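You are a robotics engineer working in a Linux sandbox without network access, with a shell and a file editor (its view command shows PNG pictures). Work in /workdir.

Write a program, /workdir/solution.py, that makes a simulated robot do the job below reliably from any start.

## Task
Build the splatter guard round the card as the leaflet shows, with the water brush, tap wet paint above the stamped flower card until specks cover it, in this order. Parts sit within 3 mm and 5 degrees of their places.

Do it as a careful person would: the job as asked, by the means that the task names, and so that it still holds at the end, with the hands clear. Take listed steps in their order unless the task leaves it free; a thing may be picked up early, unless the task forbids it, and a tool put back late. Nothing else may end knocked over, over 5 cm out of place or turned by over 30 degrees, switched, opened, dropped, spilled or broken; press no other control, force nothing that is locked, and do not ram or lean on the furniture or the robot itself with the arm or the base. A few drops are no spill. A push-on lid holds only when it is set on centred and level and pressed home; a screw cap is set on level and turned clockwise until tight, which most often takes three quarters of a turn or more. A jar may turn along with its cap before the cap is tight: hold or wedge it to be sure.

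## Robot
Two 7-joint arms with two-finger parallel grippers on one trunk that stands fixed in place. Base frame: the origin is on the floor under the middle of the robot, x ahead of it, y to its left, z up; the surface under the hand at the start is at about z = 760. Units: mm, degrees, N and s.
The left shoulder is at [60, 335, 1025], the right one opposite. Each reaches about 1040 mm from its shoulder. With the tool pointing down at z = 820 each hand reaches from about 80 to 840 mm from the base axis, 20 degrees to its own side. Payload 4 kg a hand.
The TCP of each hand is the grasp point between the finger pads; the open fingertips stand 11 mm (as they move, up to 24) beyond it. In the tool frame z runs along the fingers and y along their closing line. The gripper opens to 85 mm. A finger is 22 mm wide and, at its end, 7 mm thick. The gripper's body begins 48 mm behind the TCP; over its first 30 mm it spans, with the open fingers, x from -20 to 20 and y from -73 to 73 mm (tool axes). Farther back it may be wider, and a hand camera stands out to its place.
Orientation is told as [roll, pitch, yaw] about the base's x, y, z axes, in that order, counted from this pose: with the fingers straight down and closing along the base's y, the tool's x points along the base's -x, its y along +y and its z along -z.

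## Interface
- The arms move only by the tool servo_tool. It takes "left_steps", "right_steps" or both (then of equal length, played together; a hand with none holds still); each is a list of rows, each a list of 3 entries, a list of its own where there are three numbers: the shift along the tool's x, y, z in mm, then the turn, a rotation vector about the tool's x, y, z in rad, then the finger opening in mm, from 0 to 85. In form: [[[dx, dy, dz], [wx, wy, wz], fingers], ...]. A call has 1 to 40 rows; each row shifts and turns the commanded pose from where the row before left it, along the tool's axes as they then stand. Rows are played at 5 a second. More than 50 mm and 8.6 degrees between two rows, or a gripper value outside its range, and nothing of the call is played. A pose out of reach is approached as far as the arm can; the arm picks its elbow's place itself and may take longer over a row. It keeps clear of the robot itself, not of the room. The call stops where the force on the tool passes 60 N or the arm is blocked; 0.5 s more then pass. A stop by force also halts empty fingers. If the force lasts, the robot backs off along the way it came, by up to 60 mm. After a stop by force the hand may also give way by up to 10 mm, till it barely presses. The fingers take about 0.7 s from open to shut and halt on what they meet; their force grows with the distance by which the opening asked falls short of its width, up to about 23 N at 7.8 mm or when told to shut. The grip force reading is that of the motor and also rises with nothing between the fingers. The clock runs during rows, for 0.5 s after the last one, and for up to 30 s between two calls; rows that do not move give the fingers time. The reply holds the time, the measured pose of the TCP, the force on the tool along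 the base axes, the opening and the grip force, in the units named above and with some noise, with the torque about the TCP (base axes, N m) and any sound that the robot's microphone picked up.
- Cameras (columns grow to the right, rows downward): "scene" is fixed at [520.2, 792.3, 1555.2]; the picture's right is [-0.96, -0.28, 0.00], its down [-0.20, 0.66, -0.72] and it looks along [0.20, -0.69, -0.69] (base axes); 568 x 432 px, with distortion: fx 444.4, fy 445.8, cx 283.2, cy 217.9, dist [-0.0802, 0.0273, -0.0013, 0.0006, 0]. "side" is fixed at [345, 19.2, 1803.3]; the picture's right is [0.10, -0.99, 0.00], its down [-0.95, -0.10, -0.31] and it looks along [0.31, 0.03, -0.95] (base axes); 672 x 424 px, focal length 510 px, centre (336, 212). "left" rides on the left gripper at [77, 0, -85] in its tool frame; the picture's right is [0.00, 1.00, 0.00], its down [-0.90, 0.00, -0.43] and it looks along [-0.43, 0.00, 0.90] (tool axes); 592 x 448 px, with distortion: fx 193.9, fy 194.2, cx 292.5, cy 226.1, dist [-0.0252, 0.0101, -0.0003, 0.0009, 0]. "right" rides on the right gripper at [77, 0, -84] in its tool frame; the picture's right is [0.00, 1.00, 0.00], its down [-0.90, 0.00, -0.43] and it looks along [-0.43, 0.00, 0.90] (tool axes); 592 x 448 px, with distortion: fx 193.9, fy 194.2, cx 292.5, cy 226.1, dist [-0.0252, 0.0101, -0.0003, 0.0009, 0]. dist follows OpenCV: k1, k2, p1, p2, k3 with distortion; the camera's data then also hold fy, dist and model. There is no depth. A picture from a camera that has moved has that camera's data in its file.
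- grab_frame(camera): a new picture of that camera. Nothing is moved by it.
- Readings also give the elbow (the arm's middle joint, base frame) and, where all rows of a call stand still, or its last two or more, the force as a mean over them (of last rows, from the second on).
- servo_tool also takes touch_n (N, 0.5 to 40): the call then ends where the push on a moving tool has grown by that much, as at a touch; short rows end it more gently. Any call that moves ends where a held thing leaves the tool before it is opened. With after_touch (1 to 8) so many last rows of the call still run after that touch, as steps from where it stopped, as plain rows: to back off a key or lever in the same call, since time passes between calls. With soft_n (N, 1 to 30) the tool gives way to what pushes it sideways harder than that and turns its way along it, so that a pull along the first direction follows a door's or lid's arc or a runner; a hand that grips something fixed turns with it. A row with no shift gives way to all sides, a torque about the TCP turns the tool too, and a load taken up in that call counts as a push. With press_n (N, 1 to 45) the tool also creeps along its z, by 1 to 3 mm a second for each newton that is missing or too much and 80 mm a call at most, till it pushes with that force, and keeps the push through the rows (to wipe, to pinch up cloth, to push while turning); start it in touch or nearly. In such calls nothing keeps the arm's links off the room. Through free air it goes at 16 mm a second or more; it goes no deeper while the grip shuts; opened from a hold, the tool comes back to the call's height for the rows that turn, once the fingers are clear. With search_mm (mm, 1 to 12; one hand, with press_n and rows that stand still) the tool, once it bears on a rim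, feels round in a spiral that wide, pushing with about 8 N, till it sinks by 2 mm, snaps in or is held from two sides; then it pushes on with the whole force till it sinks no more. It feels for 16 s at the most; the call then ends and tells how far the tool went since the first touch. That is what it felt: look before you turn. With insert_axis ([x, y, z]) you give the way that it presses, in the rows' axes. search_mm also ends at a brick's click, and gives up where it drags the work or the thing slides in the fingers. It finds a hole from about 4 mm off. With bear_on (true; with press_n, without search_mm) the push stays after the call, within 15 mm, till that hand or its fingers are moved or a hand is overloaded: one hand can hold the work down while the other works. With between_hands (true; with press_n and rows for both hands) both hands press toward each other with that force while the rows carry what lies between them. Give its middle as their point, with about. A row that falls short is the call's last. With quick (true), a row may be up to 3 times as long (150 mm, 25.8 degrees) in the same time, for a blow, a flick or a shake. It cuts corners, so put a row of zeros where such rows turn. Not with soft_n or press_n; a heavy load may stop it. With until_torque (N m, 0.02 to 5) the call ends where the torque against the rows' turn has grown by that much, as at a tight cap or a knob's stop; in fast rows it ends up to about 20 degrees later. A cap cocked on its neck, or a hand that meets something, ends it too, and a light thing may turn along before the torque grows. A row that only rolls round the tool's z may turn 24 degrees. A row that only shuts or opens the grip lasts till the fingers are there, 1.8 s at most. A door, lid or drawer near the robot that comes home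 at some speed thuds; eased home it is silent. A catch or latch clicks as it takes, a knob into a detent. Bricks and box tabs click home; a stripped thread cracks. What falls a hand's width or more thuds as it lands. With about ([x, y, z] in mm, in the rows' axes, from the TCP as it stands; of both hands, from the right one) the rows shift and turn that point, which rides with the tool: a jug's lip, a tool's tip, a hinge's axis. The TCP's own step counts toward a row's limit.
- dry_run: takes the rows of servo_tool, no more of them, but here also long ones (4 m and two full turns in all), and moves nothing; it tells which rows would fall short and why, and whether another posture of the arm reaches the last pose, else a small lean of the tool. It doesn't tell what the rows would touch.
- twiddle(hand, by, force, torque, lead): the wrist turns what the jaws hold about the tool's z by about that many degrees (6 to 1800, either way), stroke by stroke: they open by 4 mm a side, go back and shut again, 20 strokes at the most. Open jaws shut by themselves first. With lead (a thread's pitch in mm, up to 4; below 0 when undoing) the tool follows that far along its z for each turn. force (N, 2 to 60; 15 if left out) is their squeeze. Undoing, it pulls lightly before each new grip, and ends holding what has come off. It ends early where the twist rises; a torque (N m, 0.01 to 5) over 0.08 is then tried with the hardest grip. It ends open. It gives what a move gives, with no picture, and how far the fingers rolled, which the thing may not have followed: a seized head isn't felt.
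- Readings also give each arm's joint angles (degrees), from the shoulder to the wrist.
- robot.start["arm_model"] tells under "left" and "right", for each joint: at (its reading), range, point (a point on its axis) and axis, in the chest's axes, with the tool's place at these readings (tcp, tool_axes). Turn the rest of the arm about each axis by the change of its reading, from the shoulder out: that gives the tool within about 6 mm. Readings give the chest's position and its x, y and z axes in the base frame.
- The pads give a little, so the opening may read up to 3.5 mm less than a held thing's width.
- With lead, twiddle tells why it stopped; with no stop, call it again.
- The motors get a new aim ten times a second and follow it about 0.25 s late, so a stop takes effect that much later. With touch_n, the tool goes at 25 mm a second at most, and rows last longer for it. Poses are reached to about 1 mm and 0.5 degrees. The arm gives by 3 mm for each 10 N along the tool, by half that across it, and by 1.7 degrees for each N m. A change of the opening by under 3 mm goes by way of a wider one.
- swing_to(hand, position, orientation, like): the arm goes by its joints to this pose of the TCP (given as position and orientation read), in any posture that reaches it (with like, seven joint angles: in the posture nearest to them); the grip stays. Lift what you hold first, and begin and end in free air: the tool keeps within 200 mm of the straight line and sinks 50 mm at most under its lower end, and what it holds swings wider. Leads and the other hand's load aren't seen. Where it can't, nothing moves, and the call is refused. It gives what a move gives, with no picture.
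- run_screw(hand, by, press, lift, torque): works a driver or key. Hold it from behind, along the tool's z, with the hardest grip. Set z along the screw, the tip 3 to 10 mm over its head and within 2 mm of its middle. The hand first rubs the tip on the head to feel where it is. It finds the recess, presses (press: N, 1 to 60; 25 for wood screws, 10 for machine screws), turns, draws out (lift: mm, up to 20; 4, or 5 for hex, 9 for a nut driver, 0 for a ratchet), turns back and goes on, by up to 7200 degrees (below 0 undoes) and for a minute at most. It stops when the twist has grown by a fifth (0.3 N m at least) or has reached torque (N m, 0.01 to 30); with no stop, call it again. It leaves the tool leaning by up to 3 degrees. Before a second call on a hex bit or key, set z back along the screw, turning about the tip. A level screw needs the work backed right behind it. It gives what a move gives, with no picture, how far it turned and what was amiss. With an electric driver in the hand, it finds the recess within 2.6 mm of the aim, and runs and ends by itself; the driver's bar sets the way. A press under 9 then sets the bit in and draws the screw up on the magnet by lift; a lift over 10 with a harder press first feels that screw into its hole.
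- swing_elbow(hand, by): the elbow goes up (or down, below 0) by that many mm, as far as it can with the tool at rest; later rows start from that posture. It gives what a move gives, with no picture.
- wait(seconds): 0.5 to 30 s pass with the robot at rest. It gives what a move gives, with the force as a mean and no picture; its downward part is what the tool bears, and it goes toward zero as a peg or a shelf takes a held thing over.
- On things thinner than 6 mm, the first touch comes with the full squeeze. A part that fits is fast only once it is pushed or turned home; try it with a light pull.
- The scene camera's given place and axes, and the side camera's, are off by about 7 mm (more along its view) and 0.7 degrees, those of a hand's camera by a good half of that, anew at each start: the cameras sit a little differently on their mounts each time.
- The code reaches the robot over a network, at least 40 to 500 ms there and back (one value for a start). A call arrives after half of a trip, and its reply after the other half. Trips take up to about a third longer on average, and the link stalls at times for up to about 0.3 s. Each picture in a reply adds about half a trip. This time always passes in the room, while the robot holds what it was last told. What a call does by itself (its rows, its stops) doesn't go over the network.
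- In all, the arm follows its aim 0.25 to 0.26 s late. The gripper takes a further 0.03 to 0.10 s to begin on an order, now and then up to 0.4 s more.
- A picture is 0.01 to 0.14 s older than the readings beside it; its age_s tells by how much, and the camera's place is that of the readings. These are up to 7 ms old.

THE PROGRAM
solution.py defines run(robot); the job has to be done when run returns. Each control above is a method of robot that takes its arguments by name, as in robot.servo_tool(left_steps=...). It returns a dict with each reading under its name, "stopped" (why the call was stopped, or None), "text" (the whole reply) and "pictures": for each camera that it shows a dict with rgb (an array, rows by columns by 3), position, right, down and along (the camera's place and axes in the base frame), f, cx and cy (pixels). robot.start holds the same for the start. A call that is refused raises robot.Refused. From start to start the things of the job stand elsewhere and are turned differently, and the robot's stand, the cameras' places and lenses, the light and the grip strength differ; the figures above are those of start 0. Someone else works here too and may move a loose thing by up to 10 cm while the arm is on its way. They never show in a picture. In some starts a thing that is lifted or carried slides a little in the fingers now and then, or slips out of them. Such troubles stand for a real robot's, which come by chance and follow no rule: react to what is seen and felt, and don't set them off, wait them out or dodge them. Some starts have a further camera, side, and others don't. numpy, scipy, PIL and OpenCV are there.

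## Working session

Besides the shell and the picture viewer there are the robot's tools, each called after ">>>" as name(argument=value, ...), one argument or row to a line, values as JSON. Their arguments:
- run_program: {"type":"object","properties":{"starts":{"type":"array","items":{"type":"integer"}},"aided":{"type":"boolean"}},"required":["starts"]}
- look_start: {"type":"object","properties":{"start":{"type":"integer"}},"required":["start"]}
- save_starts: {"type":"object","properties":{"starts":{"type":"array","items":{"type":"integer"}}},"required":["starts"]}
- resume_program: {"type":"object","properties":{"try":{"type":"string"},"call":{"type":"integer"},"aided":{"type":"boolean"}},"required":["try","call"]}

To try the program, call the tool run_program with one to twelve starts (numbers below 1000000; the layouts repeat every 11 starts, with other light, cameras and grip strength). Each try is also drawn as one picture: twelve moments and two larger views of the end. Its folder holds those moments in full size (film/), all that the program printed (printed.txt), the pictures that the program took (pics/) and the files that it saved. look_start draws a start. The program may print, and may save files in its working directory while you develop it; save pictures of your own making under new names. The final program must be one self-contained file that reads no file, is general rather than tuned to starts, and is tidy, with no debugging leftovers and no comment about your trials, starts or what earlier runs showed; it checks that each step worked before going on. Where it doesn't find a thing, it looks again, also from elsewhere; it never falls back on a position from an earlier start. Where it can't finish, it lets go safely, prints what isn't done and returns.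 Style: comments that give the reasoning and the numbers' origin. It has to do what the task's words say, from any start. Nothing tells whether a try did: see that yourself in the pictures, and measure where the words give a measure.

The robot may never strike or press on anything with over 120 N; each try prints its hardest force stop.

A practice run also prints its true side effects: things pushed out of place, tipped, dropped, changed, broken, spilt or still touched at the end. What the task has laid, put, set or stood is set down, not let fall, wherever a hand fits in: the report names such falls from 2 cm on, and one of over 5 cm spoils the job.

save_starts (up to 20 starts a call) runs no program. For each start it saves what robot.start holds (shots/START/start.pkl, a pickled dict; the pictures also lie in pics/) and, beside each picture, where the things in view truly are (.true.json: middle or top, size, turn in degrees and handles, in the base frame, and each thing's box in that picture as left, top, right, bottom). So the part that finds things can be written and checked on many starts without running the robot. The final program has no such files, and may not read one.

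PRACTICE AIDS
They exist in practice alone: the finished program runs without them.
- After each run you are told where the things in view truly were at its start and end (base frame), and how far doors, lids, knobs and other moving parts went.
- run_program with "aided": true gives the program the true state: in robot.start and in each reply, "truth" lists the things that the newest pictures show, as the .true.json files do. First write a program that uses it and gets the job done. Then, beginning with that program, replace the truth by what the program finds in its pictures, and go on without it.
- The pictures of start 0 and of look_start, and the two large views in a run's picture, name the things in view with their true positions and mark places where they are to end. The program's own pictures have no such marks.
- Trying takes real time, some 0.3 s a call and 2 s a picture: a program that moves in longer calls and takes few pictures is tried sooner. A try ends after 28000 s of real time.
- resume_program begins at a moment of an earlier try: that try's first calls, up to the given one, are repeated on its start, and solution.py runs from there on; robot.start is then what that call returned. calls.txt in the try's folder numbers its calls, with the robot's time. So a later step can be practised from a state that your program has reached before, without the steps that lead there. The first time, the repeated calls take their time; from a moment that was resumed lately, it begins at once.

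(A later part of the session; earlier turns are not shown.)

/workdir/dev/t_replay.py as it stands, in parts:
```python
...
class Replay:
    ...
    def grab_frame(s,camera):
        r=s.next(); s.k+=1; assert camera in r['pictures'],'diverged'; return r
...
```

```bash
cd /workdir; cat src/50_arms*; cat src/90_run*
```

```text
# ---------------------------------------------------------------- moving the arms

HOLD = None                 # in a list of waypoints: a row that stands still
REST = [HOLD, HOLD]         # lets the arm come to rest, so that its reading fits the next picture
OTHER = {"left": "right", "right": "left"}
UPPER_ARM, FOREARM = 421.0, 314.0       # from the arm model
USUAL_POSTURE = [-25, 11, 0, 103, 0, 56, 0]     # elbow up, wrist bent down, the rolling joints mid-range


def middle_twist(hand, T):
    """The twist that has the last joint mid-range: the forearm's heading, elbow a little outward."""
    return heading(T[:3, 3] - WRIST * T[:3, 2] - SHOULDER[hand]) + (-20 if hand == "left" else 20)


def unwound(hand, T, last_joint=0.0):
    """The pose's twist, give or take whole turns, that goes best with this angle of the last joint."""
    near = middle_twist(hand, T) + (-last_joint if hand == "left" else last_joint)
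    return near + wrap(lean_and_twist(T)[1] - near)


def strain(hand, T):
    """How awkward a tool pose is for the arm: about 0 if easy, over 1 near a joint's end."""
    wrist = T[:3, 3] - WRIST * T[:3, 2] - SHOULDER[hand]
    d = np.linalg.norm(wrist)
    if not 270 < d < 728 or wrist[0] < 60:
        return 100.0
    along = (UPPER_ARM ** 2 - FOREARM ** 2 + d ** 2) / (2 * d)
    w = wrist / d
    up = unit(Z - w * w[2])
    swing = np.radians([-50, -25, 0, 25, 50])[:, None]
    elbow = along * w + np.sqrt(UPPER_ARM ** 2 - along ** 2) * (np.cos(swing) * up + np.sin(swing) * np.cross(w, up))
    bend = np.degrees(np.arccos(np.clip(unit(wrist - elbow) @ T[:3, 2], -1, 1))).min()     # joint 6 ends at 117
    twist = abs(wrap(lean_and_twist(T)[1] - middle_twist(hand, T)))                           # joint 7 at 175
    ends = np.array([(d - 620) / 95, (400 - d) / 105, (bend - 70) / 40, (twist - 50) / 105])
    return float(np.maximum(ends, 0).max() ** 3)


class Arms:
    """Turns lists of waypoints into servo rows. A waypoint is a pose, a finger opening or HOLD."""

    def __init__(self, robot):
        self.robot, self.last = robot, robot.start
        self.eyes = {hand: Eye() for hand in OTHER}
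        self.order = {hand: min(85.0, self.opening(hand)) for hand in OTHER}
        self.aim, self.twist = {}, {}
        self.came_from = {hand: self.measured(hand) for hand in OTHER}
        for hand in OTHER:
            self.resync(hand)

    def measured(self, hand):
        axes = Rotation.from_euler("xyz", self.last[hand + "_orientation"], degrees=True).as_matrix()
        return pose(self.last[hand + "_position"], axes @ np.diag([-1.0, 1.0, -1.0]))

    def opening(self, hand):
        return max(float(self.last[hand + "_gripper_width"]), 0.0)

    def force(self, hand):
        return np.array(self.last[hand + "_force"], float)

    def wrist_bend(self, hand):
        return self.last[hand + "_joint angles"][5]

    def path(self, hand, way, step=45.0, swing=8.0):
        """Pose, twist and opening along the waypoints, at most `step` mm and `swing` degrees apart."""
        path = [(self.aim[hand], self.twist[hand], self.order[hand])]
        for goal in way:
            T, twist, opening = path[-1]
            if np.ndim(goal) == 0:
                path.append((T, twist, opening if goal is HOLD else float(goal)))
                continue
            (lean, now), (new_lean, new) = lean_and_twist(T), lean_and_twist(goal)
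            now = twist + wrap(now - twist)
            by = wrap(new - now) if abs(wrap(new - now)) < 12 else unwound(hand, goal) - now
            n = int(np.ceil(max(apart(T, goal)[0] / step, np.hypot(np.linalg.norm(new_lean - lean), by) / swing, 1)))
            while True:
                shares = np.arange(1, n + 1) / n
                poses = [leaning(T[:3, 3] + f * (goal - T)[:3, 3], lean + f * (new_lean - lean), now + f * by)
                         for f in shares]
                if max(apart(a, b)[1] for a, b in zip([T] + poses, poses)) <= swing + 0.3:
                    break
                n += 1
            path += [(U, now + f * by, opening) for U, f in zip(poses, shares)]
        return path

    @staticmethod
    def rows(path):
        steps = [as_nudge(inv(a[0]) @ b[0]) for a, b in zip(path, path[1:])]
        return [[s[:3].tolist(), np.radians(s[3:]).tolist(), end[2]] for s, end in zip(steps, path[1:])]

    def go_both(self, ways, step=45.0, swing=8.0, **options):
        """Play the hands' waypoints together; returns why they were stopped, or None."""
        plans, self.came_from = {}, {hand: self.measured(hand) for hand in OTHER}
        for hand, way in ways.items():
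            path = self.path(hand, way, step, swing)
            plans[hand] = self.rows(path)
            self.aim[hand], self.twist[hand], self.order[hand] = path[-1]
        count = max(map(len, plans.values()))
        for hand, rows in plans.items():
            rows += [[[0, 0, 0], [0, 0, 0], self.order[hand]]] * (count - len(rows))
        for done in range(0, count, 40):        # a call takes 40 rows at most
            steps = {hand + "_steps": rows[done:done + 40] for hand, rows in plans.items()}
            self.last = self.robot.servo_tool(**steps, **options)
            if self.last["stopped"]:
                break
        if self.last["stopped"] or "out of reach" in self.last["text"]:
            for hand in plans:
                self.resync(hand)
        elif not options:
            # Each move ends some 0.7 mm off at random, and the sum of the rows drifts: follow the mean.
            for hand in plans:
                if len(ways[hand]) > 1 and ways[hand][-1] is HOLD and np.linalg.norm(self.force(hand)) < 2.5:
                    self.aim[hand] = self.aim[hand] @ nudge(0.35 * as_nudge(inv(self.aim[hand]) @ self.measured(hand)))
        return self.last["stopped"]

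    def go(self, hand, *way, **options):
        return self.go_both({hand: way}, **options)

    def resync(self, hand):
        """Count the next steps from where the tool is, not from where it was sent."""
        forearm, bend, roll = self.last[hand + "_joint angles"][4:]
        self.aim[hand] = self.measured(hand)
        # With the wrist bent the other way, the forearm's roll undoes part of the last joint's.
        self.twist[hand] = unwound(hand, self.aim[hand], roll + forearm * (bend < 0))

    def touch(self, hand, by, newtons, speed=6.0):
        """Move until something pushes back; a stop comes 0.25 s late, so the speed sets the overshoot."""
        start = self.aim[hand]
        stopped = self.go(hand, shift(*by) @ start, step=speed / 5, touch_n=newtons)
        if stopped:     # the robot leaves its aim on the line, as far along as the tool got
            self.aim[hand] = shift(*(unit(by) * (unit(by) @ (self.measured(hand) - start)[:3, 3]))) @ start
        return stopped is not None

    def raise_elbow(self, hand, by=150):
        with contextlib.suppress(self.robot.Refused):
            self.last = self.robot.swing_elbow(hand=hand, by=by)
            self.resync(hand)

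    def untangle(self, hand):
        """Swing an arm that is far from its usual posture back into it; returns whether it could."""
        if np.abs(np.subtract(self.last[hand + "_joint angles"], USUAL_POSTURE))[:6].max() > 45:
            try:
                self.last = self.robot.swing_to(hand=hand, position=list(self.last[hand + "_position"]),
                                                orientation=list(self.last[hand + "_orientation"]), like=USUAL_POSTURE)
            except self.robot.Refused:
                return False
            self.resync(hand)
        return True

    def look(self, hand):
        data = self.robot.grab_frame(camera=hand)["pictures"][hand]
        hands = [(self.measured(hand), finger_boxes(self.opening(hand))),
                 (self.measured(OTHER[hand]), hand_boxes(self.opening(OTHER[hand]), 4))]
        return Picture(data, self.eyes[hand], self.opening(hand), hands, self.measured(hand) @ CAMERA)


def viewing(target, distance, tilt=0.0, toward=0.0, twist=0.0):
    """The tool pose with this lean and twist whose camera looks at the target from that far."""
    T = tool((0, 0, 0), tilt, toward, twist)
    return shift(*(target - apply(T @ CAMERA, [0, 0, distance]))) @ T


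def gap(T, boxes, points):
    """The least distance from the points to boxes that stand at pose T; below 0 where one is inside."""
    local = apply(inv(T), points)
    local = local[((local > boxes[:, 0].min(0) - 40) & (local < boxes[:, 1].max(0) + 40)).all(1)].astype(np.float32)
    least = 40.0
    for low, high in boxes.astype(np.float32):
        out = np.maximum(low - local, local - high)
        out = out[(out[:, 0] < least) & (out[:, 1] < least) & (out[:, 2] < least)]
        if len(out):
            least = min(least, (np.linalg.norm(np.maximum(out, 0), axis=1) + np.minimum(out.max(1), 0)).min())
    return float(least)


def lowest(T, boxes):
    return float((T[2, 3] + np.minimum(boxes[:, 0] * T[2, :3], boxes[:, 1] * T[2, :3]).sum(1)).min())



# ---------------------------------------------------------------- the job

def run(robot):
    job = Painter(robot)
    steps = [("finding the things", job.survey), ("building the guard", job.build),
             ("spattering the card", job.paint), ("the last check of the guard", job.build)]
    try:
        while steps:
            steps[0][1]()
            print(f"Done: {steps.pop(0)[0]}.")
    except (Trouble, robot.Refused) as trouble:
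        log(traceback.format_exc())
        print(f"Giving up: {trouble}. Not done: {', '.join(name for name, _ in steps)}.")
    job.stand_clear()
```

```bash
cd /workdir; cat > dev/vp.py <<'E'
import sys,cv2,glob,numpy as np
ims=[]
for a in sys.argv[1:]:
    if '_' in a: d=a; continue
    f=glob.glob(f'/workdir/runs/{d}/pics/{int(a):03d}_*.png')[0]
    im=cv2.resize(cv2.imread(f),(592,448)); cv2.putText(im,f.split('/')[-1],(5,20),0,.7,(0,255,255),2); ims.append(im)
n=2 if len(ims) in(2,4) else 3
while len(ims)%n and len(ims)>1: ims.append(ims[0]*0)
cv2.imwrite('/workdir/view/a.png',np.vstack([np.hstack(ims[i:i+n]) for i in range(0,len(ims),n)]))
E
python3 dev/vp.py 084_start257 261 272 273 084_start254 307 317 318; sed -n 240,262p src/60_bench*
```

```text
            points = points[points[:, 2] > ground + 0.5]
            starts = {hand: cheapest([self.pick_cost(hand, thing, g, points) for g in every], 150) for hand in OTHER}
        plains = {id(g.plain): g for g in every + [g for _, g in starts[last] if thing.hand]}
        final = {key: ends(g) for key, g in plains.items()}
        finals = cheapest([(final[id(g.plain)] + g.cost, g) for g in every if not g.feel], 48)
        best = min([(cost + final[id(g.plain)], [g]) for cost, g in starts[last]] + [(12.0, [])], key=first)

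        def hand_over(best, chains):
            longer = [(a + b + 1.5, [*chain, end]) for a, chain in chains for b, end in finals]
            for cost, chain in sorted(longer, key=first):
                if cost < best[0]:
                    best = min(best, (cost + self.meeting(thing, last, chain[-1], chain[-2])[0], chain), key=first)
            return best

        best = hand_over(best, [(cost, [g]) for cost, g in starts[other]])
        for cost, g in starts[last][:4] if best[0] > 6 else []:     # to the other hand and back
            chains = [(cost + 1.5 + m.cost + self.meeting(thing, other, m, g)[0], [g, m]) for m in every if not m.feel]
            best = hand_over(best, cheapest(chains, 8))
        if not best[1]:
            if not thing.hand:
                self.drag_clear(thing)
            raise Trouble(f"no hand can get at the {thing.shape.name}")
        log("plan", thing.shape.name, best[0], [(brief(g.T), g.opening) for g in best[1]])
```

View /workdir/view/a.png

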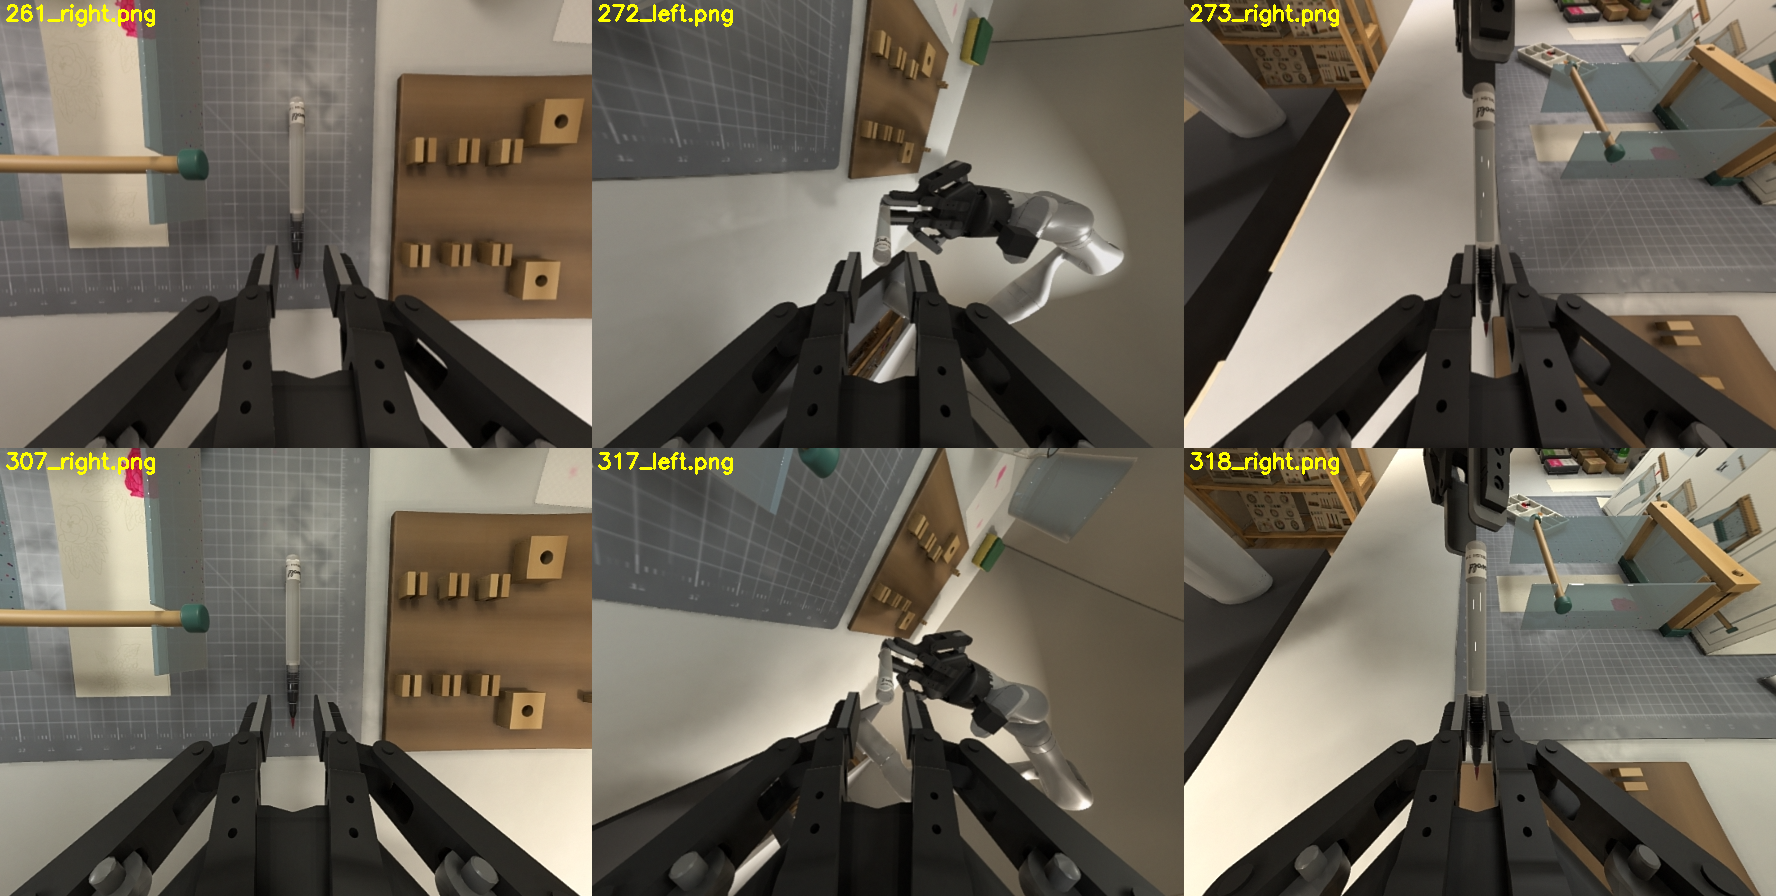

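```bash
cd /workdir; cp solution.py old/final_084.py; cp -r src old/src_084; cat > solution.py <<'E'
def run(robot):
    print(robot.start['text'][:1500])
    for k in range(4):
        for cam in ('scene', 'side', 'left', 'right') if k in (0, 3) else ('scene',):
            try:
                r = robot.grab_frame(camera=cam)
            except Exception as e:
                continue
            print(k, cam, [(t['name'], t['centre'], t.get('yaw'), t.get('tilt')) for t in r.get('truth', []) if t['name'] in ('water brush',) or (cam == 'scene' and k in (0, 3) and any(w in t['name'] for w in ('post', 'brace', 'rod', 'long')))])
        print(robot.wait(seconds=0.5)['t'])
E
```

```text
(no output)
```

>>> resume_program(
  try="084_start257",
  call=247,
  aided=true,
)

```text
start 257: the program ran to its end; ended at 480 s after 14 calls; force stops 0; side effects: water brush on the floor; water brush/cap on the floor; picture: runs/085_start257/film.png
truly, at the start (base frame, mm): grooved post middle [552.0, -289.0, 801.0], turned -176.0 degrees; long guard panel middle [627.0, -41.0, 805.0], turned 0.0 degrees; grooved post middle [628.0, -324.0, 801.0], turned 136.0 degrees; long guard panel middle [627.0, -79.0, 805.0], turned 0.0 degrees; short guard panel middle [623.0, -117.0, 798.0], turned 0.0 degrees; wooden guard brace middle [622.0, -206.0, 774.0], turned 0.0 degrees; wooden tapping rod middle [622.0, -241.0, 786.0], turned -90.0 degrees; water brush middle [660.0, 66.0, 770.0], turned 90.0 degrees; stamped flower card middle [693.0, 228.0, 763.0], its own corners [[585.0, 272.0, 763.0], [586.0, 183.0, 763.0], [802.0, 185.0, 763.0], [801.0, 273.0, 763.0]], 100% lying open; water brush head middle [590.0, 66.0, 770.0], turned 90.0 degrees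; small project board middle [623.0, -141.0, 773.0], turned -90.0 degrees
truly, at the end (base frame, mm): grooved post middle [826.0, 309.0, 808.0], turned -90.0 degrees; long guard panel middle [714.0, 309.0, 799.0], turned 0.0 degrees; grooved post middle [826.0, 149.0, 808.0], turned 179.0 degrees; long guard panel middle [715.0, 149.0, 799.0], turned 0.0 degrees; short guard panel middle [826.0, 228.0, 806.0], turned 90.0 degrees; wooden guard brace middle [826.0, 229.0, 842.0], turned 90.0 degrees; wooden tapping rod middle [645.0, 229.0, 823.0], turned -180.0 degrees; stamped flower card middle [693.0, 228.0, 763.0], its own corners [[585.0, 272.0, 763.0], [585.0, 183.0, 763.0], [801.0, 185.0, 763.0], [801.0, 273.0, 763.0]], 100% lying open; porcelain palette middle [670.0, 485.0, 771.0], turned -55.0 degrees; small project board middle [622.0, -141.0, 773.0], turned -90.0 degrees; cutting mat middle [751.0, 300.0, 761.0], turned -90.0 degrees; green guard rail middle [826.0, 229.0, 770.0], turned -90.0 degrees; rinse jar middle [850.0, -100.0, 801.0], turned -90.0 degrees; splatter guard leaflet middle [934.0, 310.0, 902.0], turned -90.0 degrees; paper towel middle [825.0, -230.0, 760.0], its own corners [[771.0, -169.0, 760.0], [760.0, -279.0, 760.0], [879.0, -291.0, 760.0], [890.0, -182.0, 760.0]], 100% lying open; paper offcut middle [906.0, 555.0, 763.0], its own corners [[860.0, 592.0, 763.0], [852.0, 532.0, 763.0], [951.0, 519.0, 763.0], [959.0, 578.0, 763.0]], 100% lying open
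t: 474.4
left_position: [570.4, 416.0, 912.8]
left_orientation: [56.7, 61.3, -177.7]
left_force: [-1.6, 2.0, -0.5]
left_torque: [-0.05, -0.06, 0.01]
left_gripper_width: 11.2
left_finger_force: 0.1
left_joint angles: [-59.2, 57.4, -24.3, 97.5, -59.7, 66.0, 120.7]
left_elbow: [234.0, 641.2, 1255.6]
right_position: [499.8, -71.4, 904.1]
right_orientation: [-1.0, 54.7, -90.7]
right_force: [0.2, 0.5, 0.3]
right_torque: [-0.08, -0.05, -0.06]
right_gripper_width: 28.1
right_finger_force: 0.1
right_joint angles: [-37.0, 62.4, -66.0, 105.5, -0.8, 29.6, 84.8]
right_elbow: [349.2, -560.0, 1224.4]
left joints allow a turn about the tool's z of: [150.0, -300.0]
chest position: [-0.1, 0.2, 1024.8]
chest axes: [[1.0, 0.0003, 0.0002], [-0.0003, 1.0, -0.0003], [-0.0002, 0.0003, 1.0]]
stopped in row 11 (left hand): the held thing left the tool; the commanded pose is now the measured one
0 scene [('grooved post', [826.0, 309.0, 808.0], -90.0, 0), ('long guard panel', [714.0, 309.0, 799.0], 0.0, 0), ('grooved post', [826.0, 149.0, 808.0], 179.0, 0), ('long guard panel', [715.0, 149.0, 799.0], 0.0, 0), ('wooden guard brace', [826.0, 229.0, 842.0], 90.0, 0), ('wooden tapping rod', [645.0, 229.0, 823.0], -180.0, 90), ('water brush', [243.0, 67.0, 764.0], 26.0, 86)]
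0 side [('water brush', [226.0, 54.0, 686.0], -134.0, 45)]
0 left [('water brush', [213.0, 36.0, 501.0], 65.0, 16)]
0 right [('water brush', [197.0, 15.0, 175.0], -104.0, 45)]
475.9
1 scene [('water brush', [718.0, 181.0, 7.0], -170.0, 90)]
477.1
2 scene [('water brush', [1187.0, 270.0, 7.0], -1.0, 90)]
478.3
3 scene [('grooved post', [826.0, 309.0, 808.0], -90.0, 0), ('long guard panel', [714.0, 309.0, 799.0], 0.0, 0), ('grooved post', [826.0, 149.0, 808.0], 179.0, 0), ('long guard panel', [715.0, 149.0, 799.0], 0.0, 0), ('wooden guard brace', [826.0, 229.0, 842.0], 90.0, 0), ('wooden tapping rod', [645.0, 229.0, 823.0], -180.0, 90), ('water brush', [1191.0, 270.0, 7.0], -177.0, 90)]
3 side []
3 left []
3 right []
479.8
```

>>> resume_program(
  try="084_start254",
  call=312,
  aided=true,
)

```text
start 254: the program ran to its end; ended at 626 s after 14 calls; force stops 0; side effects: none; picture: runs/086_start254/film.png
truly, at the start (base frame, mm): grooved post middle [741.0, -101.0, 774.0], turned -85.0 degrees; long guard panel middle [596.0, 8.0, 805.0], turned 0.0 degrees; grooved post middle [607.0, -244.0, 801.0], turned 145.0 degrees; long guard panel middle [595.0, -30.0, 805.0], turned 0.0 degrees; short guard panel middle [591.0, -68.0, 798.0], turned 0.0 degrees; wooden guard brace middle [591.0, -157.0, 774.0], turned 0.0 degrees; wooden tapping rod middle [591.0, -193.0, 786.0], turned -90.0 degrees; water brush middle [610.0, 116.0, 770.0], turned 90.0 degrees; stamped flower card middle [643.0, 279.0, 763.0], its own corners [[535.0, 322.0, 763.0], [536.0, 233.0, 763.0], [752.0, 235.0, 763.0], [751.0, 324.0, 763.0]], 100% lying open; water brush head middle [540.0, 116.0, 770.0], turned 90.0 degrees; cutting mat middle [701.0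, 350.0, 761.0], turned -90.0 degrees; small project board middle [591.0, -92.0, 773.0], turned -90.0 degrees; green guard rail middle [776.0, 279.0, 770.0], turned -90.0 degrees; porcelain palette middle [620.0, 535.0, 771.0], turned -55.0 degrees; splatter guard leaflet middle [884.0, 360.0, 902.0], turned -90.0 degrees; brush cover middle [856.0, 94.0, 771.0], turned 20.0 degrees
truly, at the end (base frame, mm): grooved post middle [776.0, 359.0, 808.0], turned -90.0 degrees; long guard panel middle [665.0, 366.0, 799.0], turned -4.0 degrees; grooved post middle [776.0, 199.0, 808.0], turned -180.0 degrees; long guard panel middle [666.0, 198.0, 799.0], turned 0.0 degrees; short guard panel middle [776.0, 278.0, 806.0], turned 90.0 degrees; wooden guard brace middle [776.0, 278.0, 842.0], turned 90.0 degrees; wooden tapping rod middle [597.0, 281.0, 823.0], turned -180.0 degrees; water brush middle [489.0, 271.0, 770.0], turned -155.0 degrees; stamped flower card middle [647.0, 265.0, 763.0], its own corners [[532.0, 283.0, 763.0], [552.0, 196.0, 763.0], [762.0, 247.0, 763.0], [742.0, 333.0, 763.0]], 100% lying open; cutting mat middle [701.0, 350.0, 761.0], turned -90.0 degrees; green guard rail middle [776.0, 279.0, 770.0], turned -90.0 degrees; water brush head middle [459.0, 334.0, 770.0], turned -155.0 degrees; porcelain palette middle [620.0, 535.0, 771.0], turned -55.0 degrees; splatter guard leaflet middle [884.0, 360.0, 902.0], turned -90.0 degrees; brush cover middle [856.0, 94.0, 771.0], turned 20.0 degrees; craft heat tool middle [995.0, 250.0, 786.0], turned -90.0 degrees
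t: 617.0
left_position: [578.6, 384.4, 956.8]
left_orientation: [56.2, 71.7, -177.0]
left_force: [-0.1, 0.5, -0.8]
left_torque: [-0.06, -0.05, 0.01]
left_gripper_width: 10.8
left_finger_force: 0.1
left_joint angles: [-59.9, 54.5, -28.3, 104.0, -67.9, 64.1, 133.7]
left_elbow: [226.6, 625.6, 1268.5]
right_position: [636.4, 308.4, 941.8]
right_orientation: [-74.0, -11.2, 124.9]
right_force: [0.7, 0.9, -0.4]
right_torque: [0.02, -0.09, -0.09]
right_gripper_width: 85.3
right_finger_force: 0.1
right_joint angles: [86.2, 79.7, 76.5, 81.3, -156.2, 30.1, -15.7]
right_elbow: [97.7, 84.5, 1093.2]
left joints allow a turn about the tool's z of: [150.0, -310.0]
right joints allow a turn about the tool's z of: [200.0, -280.0]
chest position: [0.1, -0.0, 1024.7]
chest axes: [[1.0, 0.0, 0.0], [0.0, 1.0, -0.0001], [0.0, 0.0001, 1.0]]
stopped in row 8 (left hand): the held thing left the tool; the commanded pose is now the measured one
0 scene [('grooved post', [776.0, 359.0, 808.0], -90.0, 0), ('long guard panel', [665.0, 366.0, 799.0], -4.0, 0), ('grooved post', [776.0, 199.0, 808.0], -180.0, 0), ('long guard panel', [666.0, 198.0, 799.0], 0.0, 0), ('wooden guard brace', [776.0, 278.0, 842.0], 90.0, 0), ('wooden tapping rod', [597.0, 281.0, 823.0], -180.0, 90), ('water brush', [506.0, 279.0, 770.0], 25.0, 90)]
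0 side [('water brush', [492.0, 273.0, 770.0], 25.0, 90)]
0 left [('water brush', [489.0, 271.0, 770.0], -155.0, 90)]
0 right [('water brush', [489.0, 271.0, 770.0], -155.0, 90)]
619.6
1 scene [('water brush', [489.0, 271.0, 770.0], -155.0, 90)]
621.2
2 scene [('water brush', [489.0, 271.0, 770.0], -155.0, 90)]
622.7
3 scene [('grooved post', [776.0, 359.0, 808.0], -90.0, 0), ('long guard panel', [665.0, 366.0, 799.0], -4.0, 0), ('grooved post', [776.0, 199.0, 808.0], -180.0, 0), ('long guard panel', [666.0, 198.0, 799.0], 0.0, 0), ('wooden guard brace', [776.0, 278.0, 842.0], 90.0, 0), ('wooden tapping rod', [597.0, 281.0, 823.0], -180.0, 90), ('water brush', [489.0, 271.0, 770.0], -155.0, 90)]
3 side [('water brush', [489.0, 271.0, 770.0], -155.0, 90)]
3 left [('water brush', [489.0, 271.0, 770.0], -155.0, 90)]
3 right [('water brush', [489.0, 271.0, 770.0], -155.0, 90)]
625.4
```

```bash
cd /workdir; cp old/final_084.py solution.py; python3 dev/vp.py 084_start254 352 369 370 373 387 403 404 408 409; cp view/a.png view/b.png;  python3 dev/vp.py 084_start254 413 414 418 421 422 425 427 429 431; sed -n 312,400p runs/084_start254/calls.txt | paste - - - - - - | sed 's/servo_tool/S/g; s/grab_frame/G/g' | cut -c1-200; cat src/75_build*
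```

```text
312 617.0 s S	313 618.1 s S	314 623.0 s S	315 626.8 s swing_to	316 632.4 s S	317 632.6 s G
318 636.5 s S	319 636.7 s G	320 640.6 s S	321 640.9 s G	322 644.7 s S	323 645.0 s G
324 651.5 s S	325 656.0 s S	326 656.3 s G	327 656.6 s G	328 661.6 s S	329 666.0 s S
330 666.2 s G	331 670.1 s S	332 670.3 s G	333 674.2 s S	334 674.5 s G	335 678.4 s S
336 678.6 s G	337 688.3 s S	338 690.1 s S	339 693.6 s S	340 695.5 s S	341 697.7 s S
342 700.6 s S	343 700.9 s G	344 704.7 s S	345 705.0 s G	346 708.9 s S	347 709.1 s G
348 713.0 s S	349 713.2 s G	350 720.5 s S	351 720.8 s G	352 722.2 s S	353 725.0 s S
354 726.3 s S	355 729.7 s S	356 731.0 s S	357 735.2 s S	358 735.4 s G	359 735.8 s G
360 744.6 s S	361 747.1 s S	362 752.1 s S	363 752.3 s G	364 752.7 s G	365 760.9 s S
366 762.2 s S	367 765.0 s S	368 765.2 s G	369 765.5 s G	370 779.0 s S	371 783.0 s S
372 783.2 s G	373 787.7 s S	374 792.1 s S	375 792.3 s G	376 792.7 s G	377 803.1 s S
378 807.3 s S	379 807.5 s G	380 811.4 s S	381 811.6 s G	382 815.5 s S	383 815.7 s G
384 819.6 s S	385 819.8 s G	386 828.4 s S	387 828.7 s G	388 832.6 s S	389 832.8 s G
390 836.7 s S	391 836.9 s G	392 840.8 s S	393 841.0 s G	394 851.2 s S	395 854.5 s swing_to
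396 859.1 s S	397 859.3 s G	398 863.2 s S	399 863.4 s G	400 867.3 s S	


# ---------------------------------------------------------------- building the guard

# For each place: the part, and how far above its seat it first meets the guard.
STEPS = {"left post": (POST, 10), "right post": (POST, 10), "back": (SHORT, 60), "left side": (LONG, 59),
         "right side": (LONG, 59), "top": (BRACE, 13), "bar": (ROD, 18)}
# The joints take a part within about 1 mm, so misses are tried again on a 1 mm grid.
PECKS = [[(0, 0), (0, 0), (0, 1), (0, -1)], [(0, 0), (-1, 0), (1, 0), (-1, 1), (1, -1), (1, 1), (-1, -1)],
         [(0, 0), (2, 0), (-2, 0), (0, 2), (0, -2)]]


def error(name, T):
    """How far a part at T, in the rail's frame, is off its place: mm and degrees."""
    shape = STEPS[name][0]
    twins = {POST: [turn(Z, a) for a in range(0, 360, 90)], LONG: [FLAT]}.get(shape, FLIPS)
    distance, turned = min((apart(PLACES[name], T @ twin) for twin in twins), key=sum)
    return distance, 90 - abs(angle(T[:3, 0], Y) - 90) if shape is ROD else turned


class Builder(Survey):
    """The left hand sets the parts in; the right one hands them over and looks on from the side."""

    def __init__(self, robot):
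        super().__init__(robot)
        self.placed = {}
        self.corrections = collections.Counter()
        self.checked = 0        # the count of mishaps when the guard was last looked over
        self.drift = np.zeros(6)        # how far the rail has come from its first pose, by all looks together

    def seat_of(self, name, *offset):
        return self.rail.T @ shift(*offset) @ PLACES[name]

    def offset(self, name, thing, frame=None):
        return apply(inv(self.rail.T if frame is None else frame), self.where(thing)[:3, 3]) - PLACES[name][:3, 3]

    def steady_frame(self):
        return self.home @ nudge(self.drift)

    def follow_rail(self, poses, doubt):
        """Average in the poses that the cameras see; follow a jump as far as all agree on it, but for `doubt` mm."""
        seen = np.array([as_nudge(inv(self.home) @ T) for T in poses])
        play = doubt * np.array([1, 1, 1, 0.3, 0.3, 0.3])       # 0.3 degrees make 1 mm at the rod
        self.drift = np.clip(self.drift + 0.15 * (seen - self.drift).sum(0), seen.min(0) - play, seen.max(0) + play)

    def watch(self):
        """Bring the right camera to the guard's right side."""
        target = apply(self.rail.T, (-70, -50, 50))
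        views = [viewing(target, far, tilt, toward, toward)
                 for far, tilt, toward in itertools.product((270, 330), (70, 55), (70, 55, 40))]
        T = self.standpoint("right", views, 85, 30)
        if T is not None and max(apart(T, self.aim["right"])) > 10:
            self.travel("right", T, 85)

    def see_guard(self):
        """Pictures by both hands. The rail lies loose, so its pose is brought up to date by each."""
        self.watch()
        pictures = [self.look(hand) for hand in OTHER]
        firm = {name: thing for name, thing in self.placed.items() if thing.shape not in (LONG, ROD)}
        frame = [(RAIL, np.eye(4))] + [(thing.shape, PLACES[name]) for name, thing in firm.items()]
        screens = self.screens(self.rail, *firm.values())
        known, freedom = self.rail.T, (2, 2, 0.05, 0.02, 0.02, 1)
        if fit(frame, known, pictures, freedom, (3, 1.5, 1), screens)[1] < 0.5:
            pushed = [known @ shift(x, y) for x, y in itertools.product(range(-32, 33, 8), repeat=2)]
            known = refit(frame, known, pushed, pictures, freedom, screens)[0]
        for picture in pictures:
            T, score = fit(frame, known, [picture], freedom, (3, 1.5, 1), screens)
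            log("  guard", as_nudge(inv(self.home) @ T), score)
            if score > 0.35:
                break
        else:
            self.rail.lost = not self.placed
            raise Trouble("the guard is not as it was")
        seen, score = fit(frame, T, pictures[1:], (1, 1, 1, 0.05, 0.05, 1), (3, 1.5, 1), screens)
        log("  right sees", as_nudge(inv(T) @ seen)[[0, 1, 2, 5]], score)
        if score > 0.35:        # between them the two cameras are off by up to 1 mm; let the right one agree
            pictures[1].stated = shift(*(T - seen)[:3, 3]) @ pictures[1].stated
            self.follow_rail([T, shift(z=(T - seen)[2, 3]) @ seen], 0.4)
        else:       # the left camera alone, with the guard at the edge of its picture
            self.follow_rail([T], 3)
            T = self.steady_frame()
        log("  drift", self.drift)
        for thing in self.placed.values():
            thing.T = T @ inv(self.rail.T) @ thing.T
        self.rail.T = T
        return pictures

    def enter(self, name, thing):
        """Peck lightly at the joint until the part sinks in: 6 N sideways would slide the whole mat."""
        depth = STEPS[name][1]
        # A side panel passes the rail with no play, so it goes down 2.5 farther out.
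        out = 2.5 if thing.shape is LONG else 0
        newtons = 6 if thing.shape in (POST, SHORT) else 4      # these two fit closely and rub
        for pecks in PECKS:
            self.inspect(thing, self.see_guard())
            for x, y in pecks:
                hover = self.seat_of(name, x - out, y, depth + 3) @ inv(thing.T)
                above = self.offset(name, thing)[2] - depth - 3
                if above > 5:       # the first way down, which leads the back panel between the pins
                    hover = shift(z=above * (thing.shape is SHORT)) @ hover
                self.move("left", hover, HOLD, step=6)
                self.touch("left", (0, 0, depth - 7 - self.offset(name, thing)[2]), newtons)
                self.check_holds()
                log("  peck", x, y, self.offset(name, thing) - [0, 0, depth])
                if self.offset(name, thing)[2] < depth - 3.5:
                    return
            self.move("left", shift(z=5) @ self.aim["left"], *REST)
        raise Trouble(f"the {thing.shape.name} does not go in")

    def lower(self, name, thing, height):
        self.touch("left", (0, 0, height - self.offset(name, thing)[2]), 5, 12)
        self.check_holds()
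        log("  down", self.offset(name, thing))
        if self.offset(name, thing)[2] > max(height, 0) + 3:
            raise Trouble(f"the {thing.shape.name} sticks")

    def line_up(self, name, thing):
        """Correct the part's place just above its seat; a post thereby draws back the loose rail, if it pushed it."""
        frame, height = self.steady_frame(), 0.8
        for _ in range(8):
            log("  lined up", self.offset(name, thing, frame))
            if (np.abs(self.offset(name, thing, frame) - height * Z) < (0.6, 0.6, 1.5)).all():
                break
            self.move("left", frame @ shift(z=height) @ PLACES[name] @ inv(thing.T), *REST, step=3)

    def let_down_back(self, thing):
        """The lower finger is in the back panel's way: open, carry it down on that fingertip, and slide out."""
        T, rail = self.aim["left"], self.rail.T
        tip = (0, -42.5 * np.sign(T[2, 1]), fingertip(85))
        dipped = rail @ turn(Y, 20) @ inv(rail) @ T
        tip_way = apply(rail, [(6, 0, 12), (-15, 0, 12), (-60, 0, 40)])
        way = [shift(*(place - apply(dipped, tip))) @ dipped for place in tip_way]
        thing.T, thing.hand = self.seat_of("back"), None
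        self.move("left", 68, 76, T @ shift(z=4), 85, HOLD, step=4)
        self.move("left", way[0], HOLD, step=6, swing=3)
        self.move("left", way[1], step=5)
        self.move("left", way[2], *REST)

    def sits(self, name, thing, pictures):
        """Whether the pictures show the part in its place, with a margin on the task's 3 mm and 5 degrees."""
        shape, seat, screens = thing.shape, self.seat_of(name), self.screens(thing)
        slid = [seat @ shift(x) for x in range(-18, 19, 6) if shape in (LONG, ROD)]
        T, score = refit(shape, seat, slid, pictures, (2, 2, 1, 1, 1, 2), screens)
        if slid:        # only their ends tell how far these have slid, so those get a second, wider pull
            T = fit(shape, T, pictures, (4, 4, 1, 1, 1, 2), (6, 4, 3, 1.5, 1), screens)[0]
        log("  sits", name, as_nudge(inv(self.seat_of(name)) @ T), score, "TRUE", true_error(self, name))
        thing.T, thing.lost = T, score < 0.35
        self.find_again(thing)
        distance, turned = error(name, inv(self.steady_frame()) @ thing.T)
        # The margin shrinks with each correction, as what is left may be the cameras' own error.
        good = distance < 3 - 0.9 * 0.6 ** self.corrections[name] and turned < 4
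        self.corrections[name] += not good and distance < 4
        log("  off", name, distance, good)
        return good

    def spare(self, name):
        """The part for a place: the one in hand or already there, else the nearest that gave least trouble."""
        free = [thing for thing in self.things if thing.shape is STEPS[name][0] and thing not in self.placed.values()]
        there = [thing for thing in free if np.linalg.norm(self.offset(name, thing)) < 40]
        return max(free, key=lambda thing: (bool(thing.hand), thing in there, -thing.failures, thing.T[1, 3]))

    def set_in(self, name):
        (shape, depth), thing = STEPS[name], self.spare(name)
        thing.failures += 1
        # The hand holds the back panel by its top and bottom edges, and so stops 32 above its seat.
        stop, hover = (32, depth + 18) if shape is SHORT else (0, depth + 12 + SLIDE)
        goal, points = self.seat_of(name, 0, 0, stop), self.obstacles("left", thing, other_hand=False)
        # A side panel or the rod that has only slid a little is not taken out of its joint.
        in_joint = shape in (LONG, ROD) and not thing.hand and max(error(name, inv(self.rail.T) @ thing.T)) < 6

        def cost(grasp):
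            T = goal @ grasp.plain
            blocks = shape is ROD and T[1, 2] > 0.5     # leaning to the right, it leaves the other hand no view
            return self.fitness("left", T, grasp, points, hover - stop) + blocks if grasp.final else np.inf

        self.fetch(thing, cost, lift=not in_joint)
        if self.offset(name, thing)[2] > 6 or not in_joint:
            self.travel("left", self.seat_of(name, 0, 0, hover) @ inv(thing.T))
            self.enter(name, thing)
            self.lower(name, thing, {SHORT: stop, LONG: 4, ROD: 4}.get(shape, -3))
        if shape in (LONG, ROD):
            self.inspect(thing, self.see_guard())
        if shape is SHORT:
            self.let_down_back(thing)
        else:
            self.line_up(name, thing)
            self.release("left")
        if not self.sits(name, thing, self.see_guard()):
            raise Trouble(f"the {shape.name} does not sit right")
        self.placed[name] = thing

    def check_guard(self):
        """Look the whole guard over; parts that have been pushed out of place count as not set in."""
        rod = apply(self.rail.T, (-185, 0, 45))     # in the picture's middle, so that the fingers don't hide its knobs
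        views = [viewing(rod, far, tilt) for far in (210, 240) for tilt in (30, 45)]
        self.watch()
        self.travel("left", min(views, key=lambda T: max(strain("left", T), 0.6)), 85)
        pictures = self.see_guard()
        self.placed = {name: thing for name, thing in self.placed.items() if self.sits(name, thing, pictures)}
        self.confirm(self.card, pictures[:1])
        self.centre_card()
        self.checked = self.mishaps

    def centre_card(self):
        """Something may have pushed the card: draw it back if it is not well within the guard's place."""
        place = self.rail.T @ shift(-133, 0, -13.6)
        for _ in range(3):
            off = apply(inv(place) @ self.card.T, CARD.edges[:, :3])
            log("card", brief(self.card.T), np.abs(off).max(0))
            if (np.abs(off[:, :2]) < (128, 68)).all():
                return
            goal = place @ turn(Z, 180 * (place[:3, 0] @ self.card.T[:3, 0] < 0))
            self.drag(self.card, [goal @ inv(self.card.T)], 60)
            self.find_again(self.card)
        raise Trouble("the card does not lie within the guard")

    def next_part(self):
        # The card and the side panels lie loose, so a mishap may have shifted them.
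        if self.checked < self.mishaps and len(self.placed) > 2 and not any(map(self.load, OTHER)):
            self.check_guard()
        name = next(name for name in STEPS if name not in self.placed)
        log("=====", name); save(self, name.replace(" ", "_"))
        self.set_in(name)

    def build(self):
        for _ in range(5):
            while len(self.placed) < len(STEPS):
                self.persist(self.next_part)
            self.persist(self.check_guard)
            if len(self.placed) == len(STEPS):
                return
        raise Trouble("the guard's parts do not stay in their places")
```

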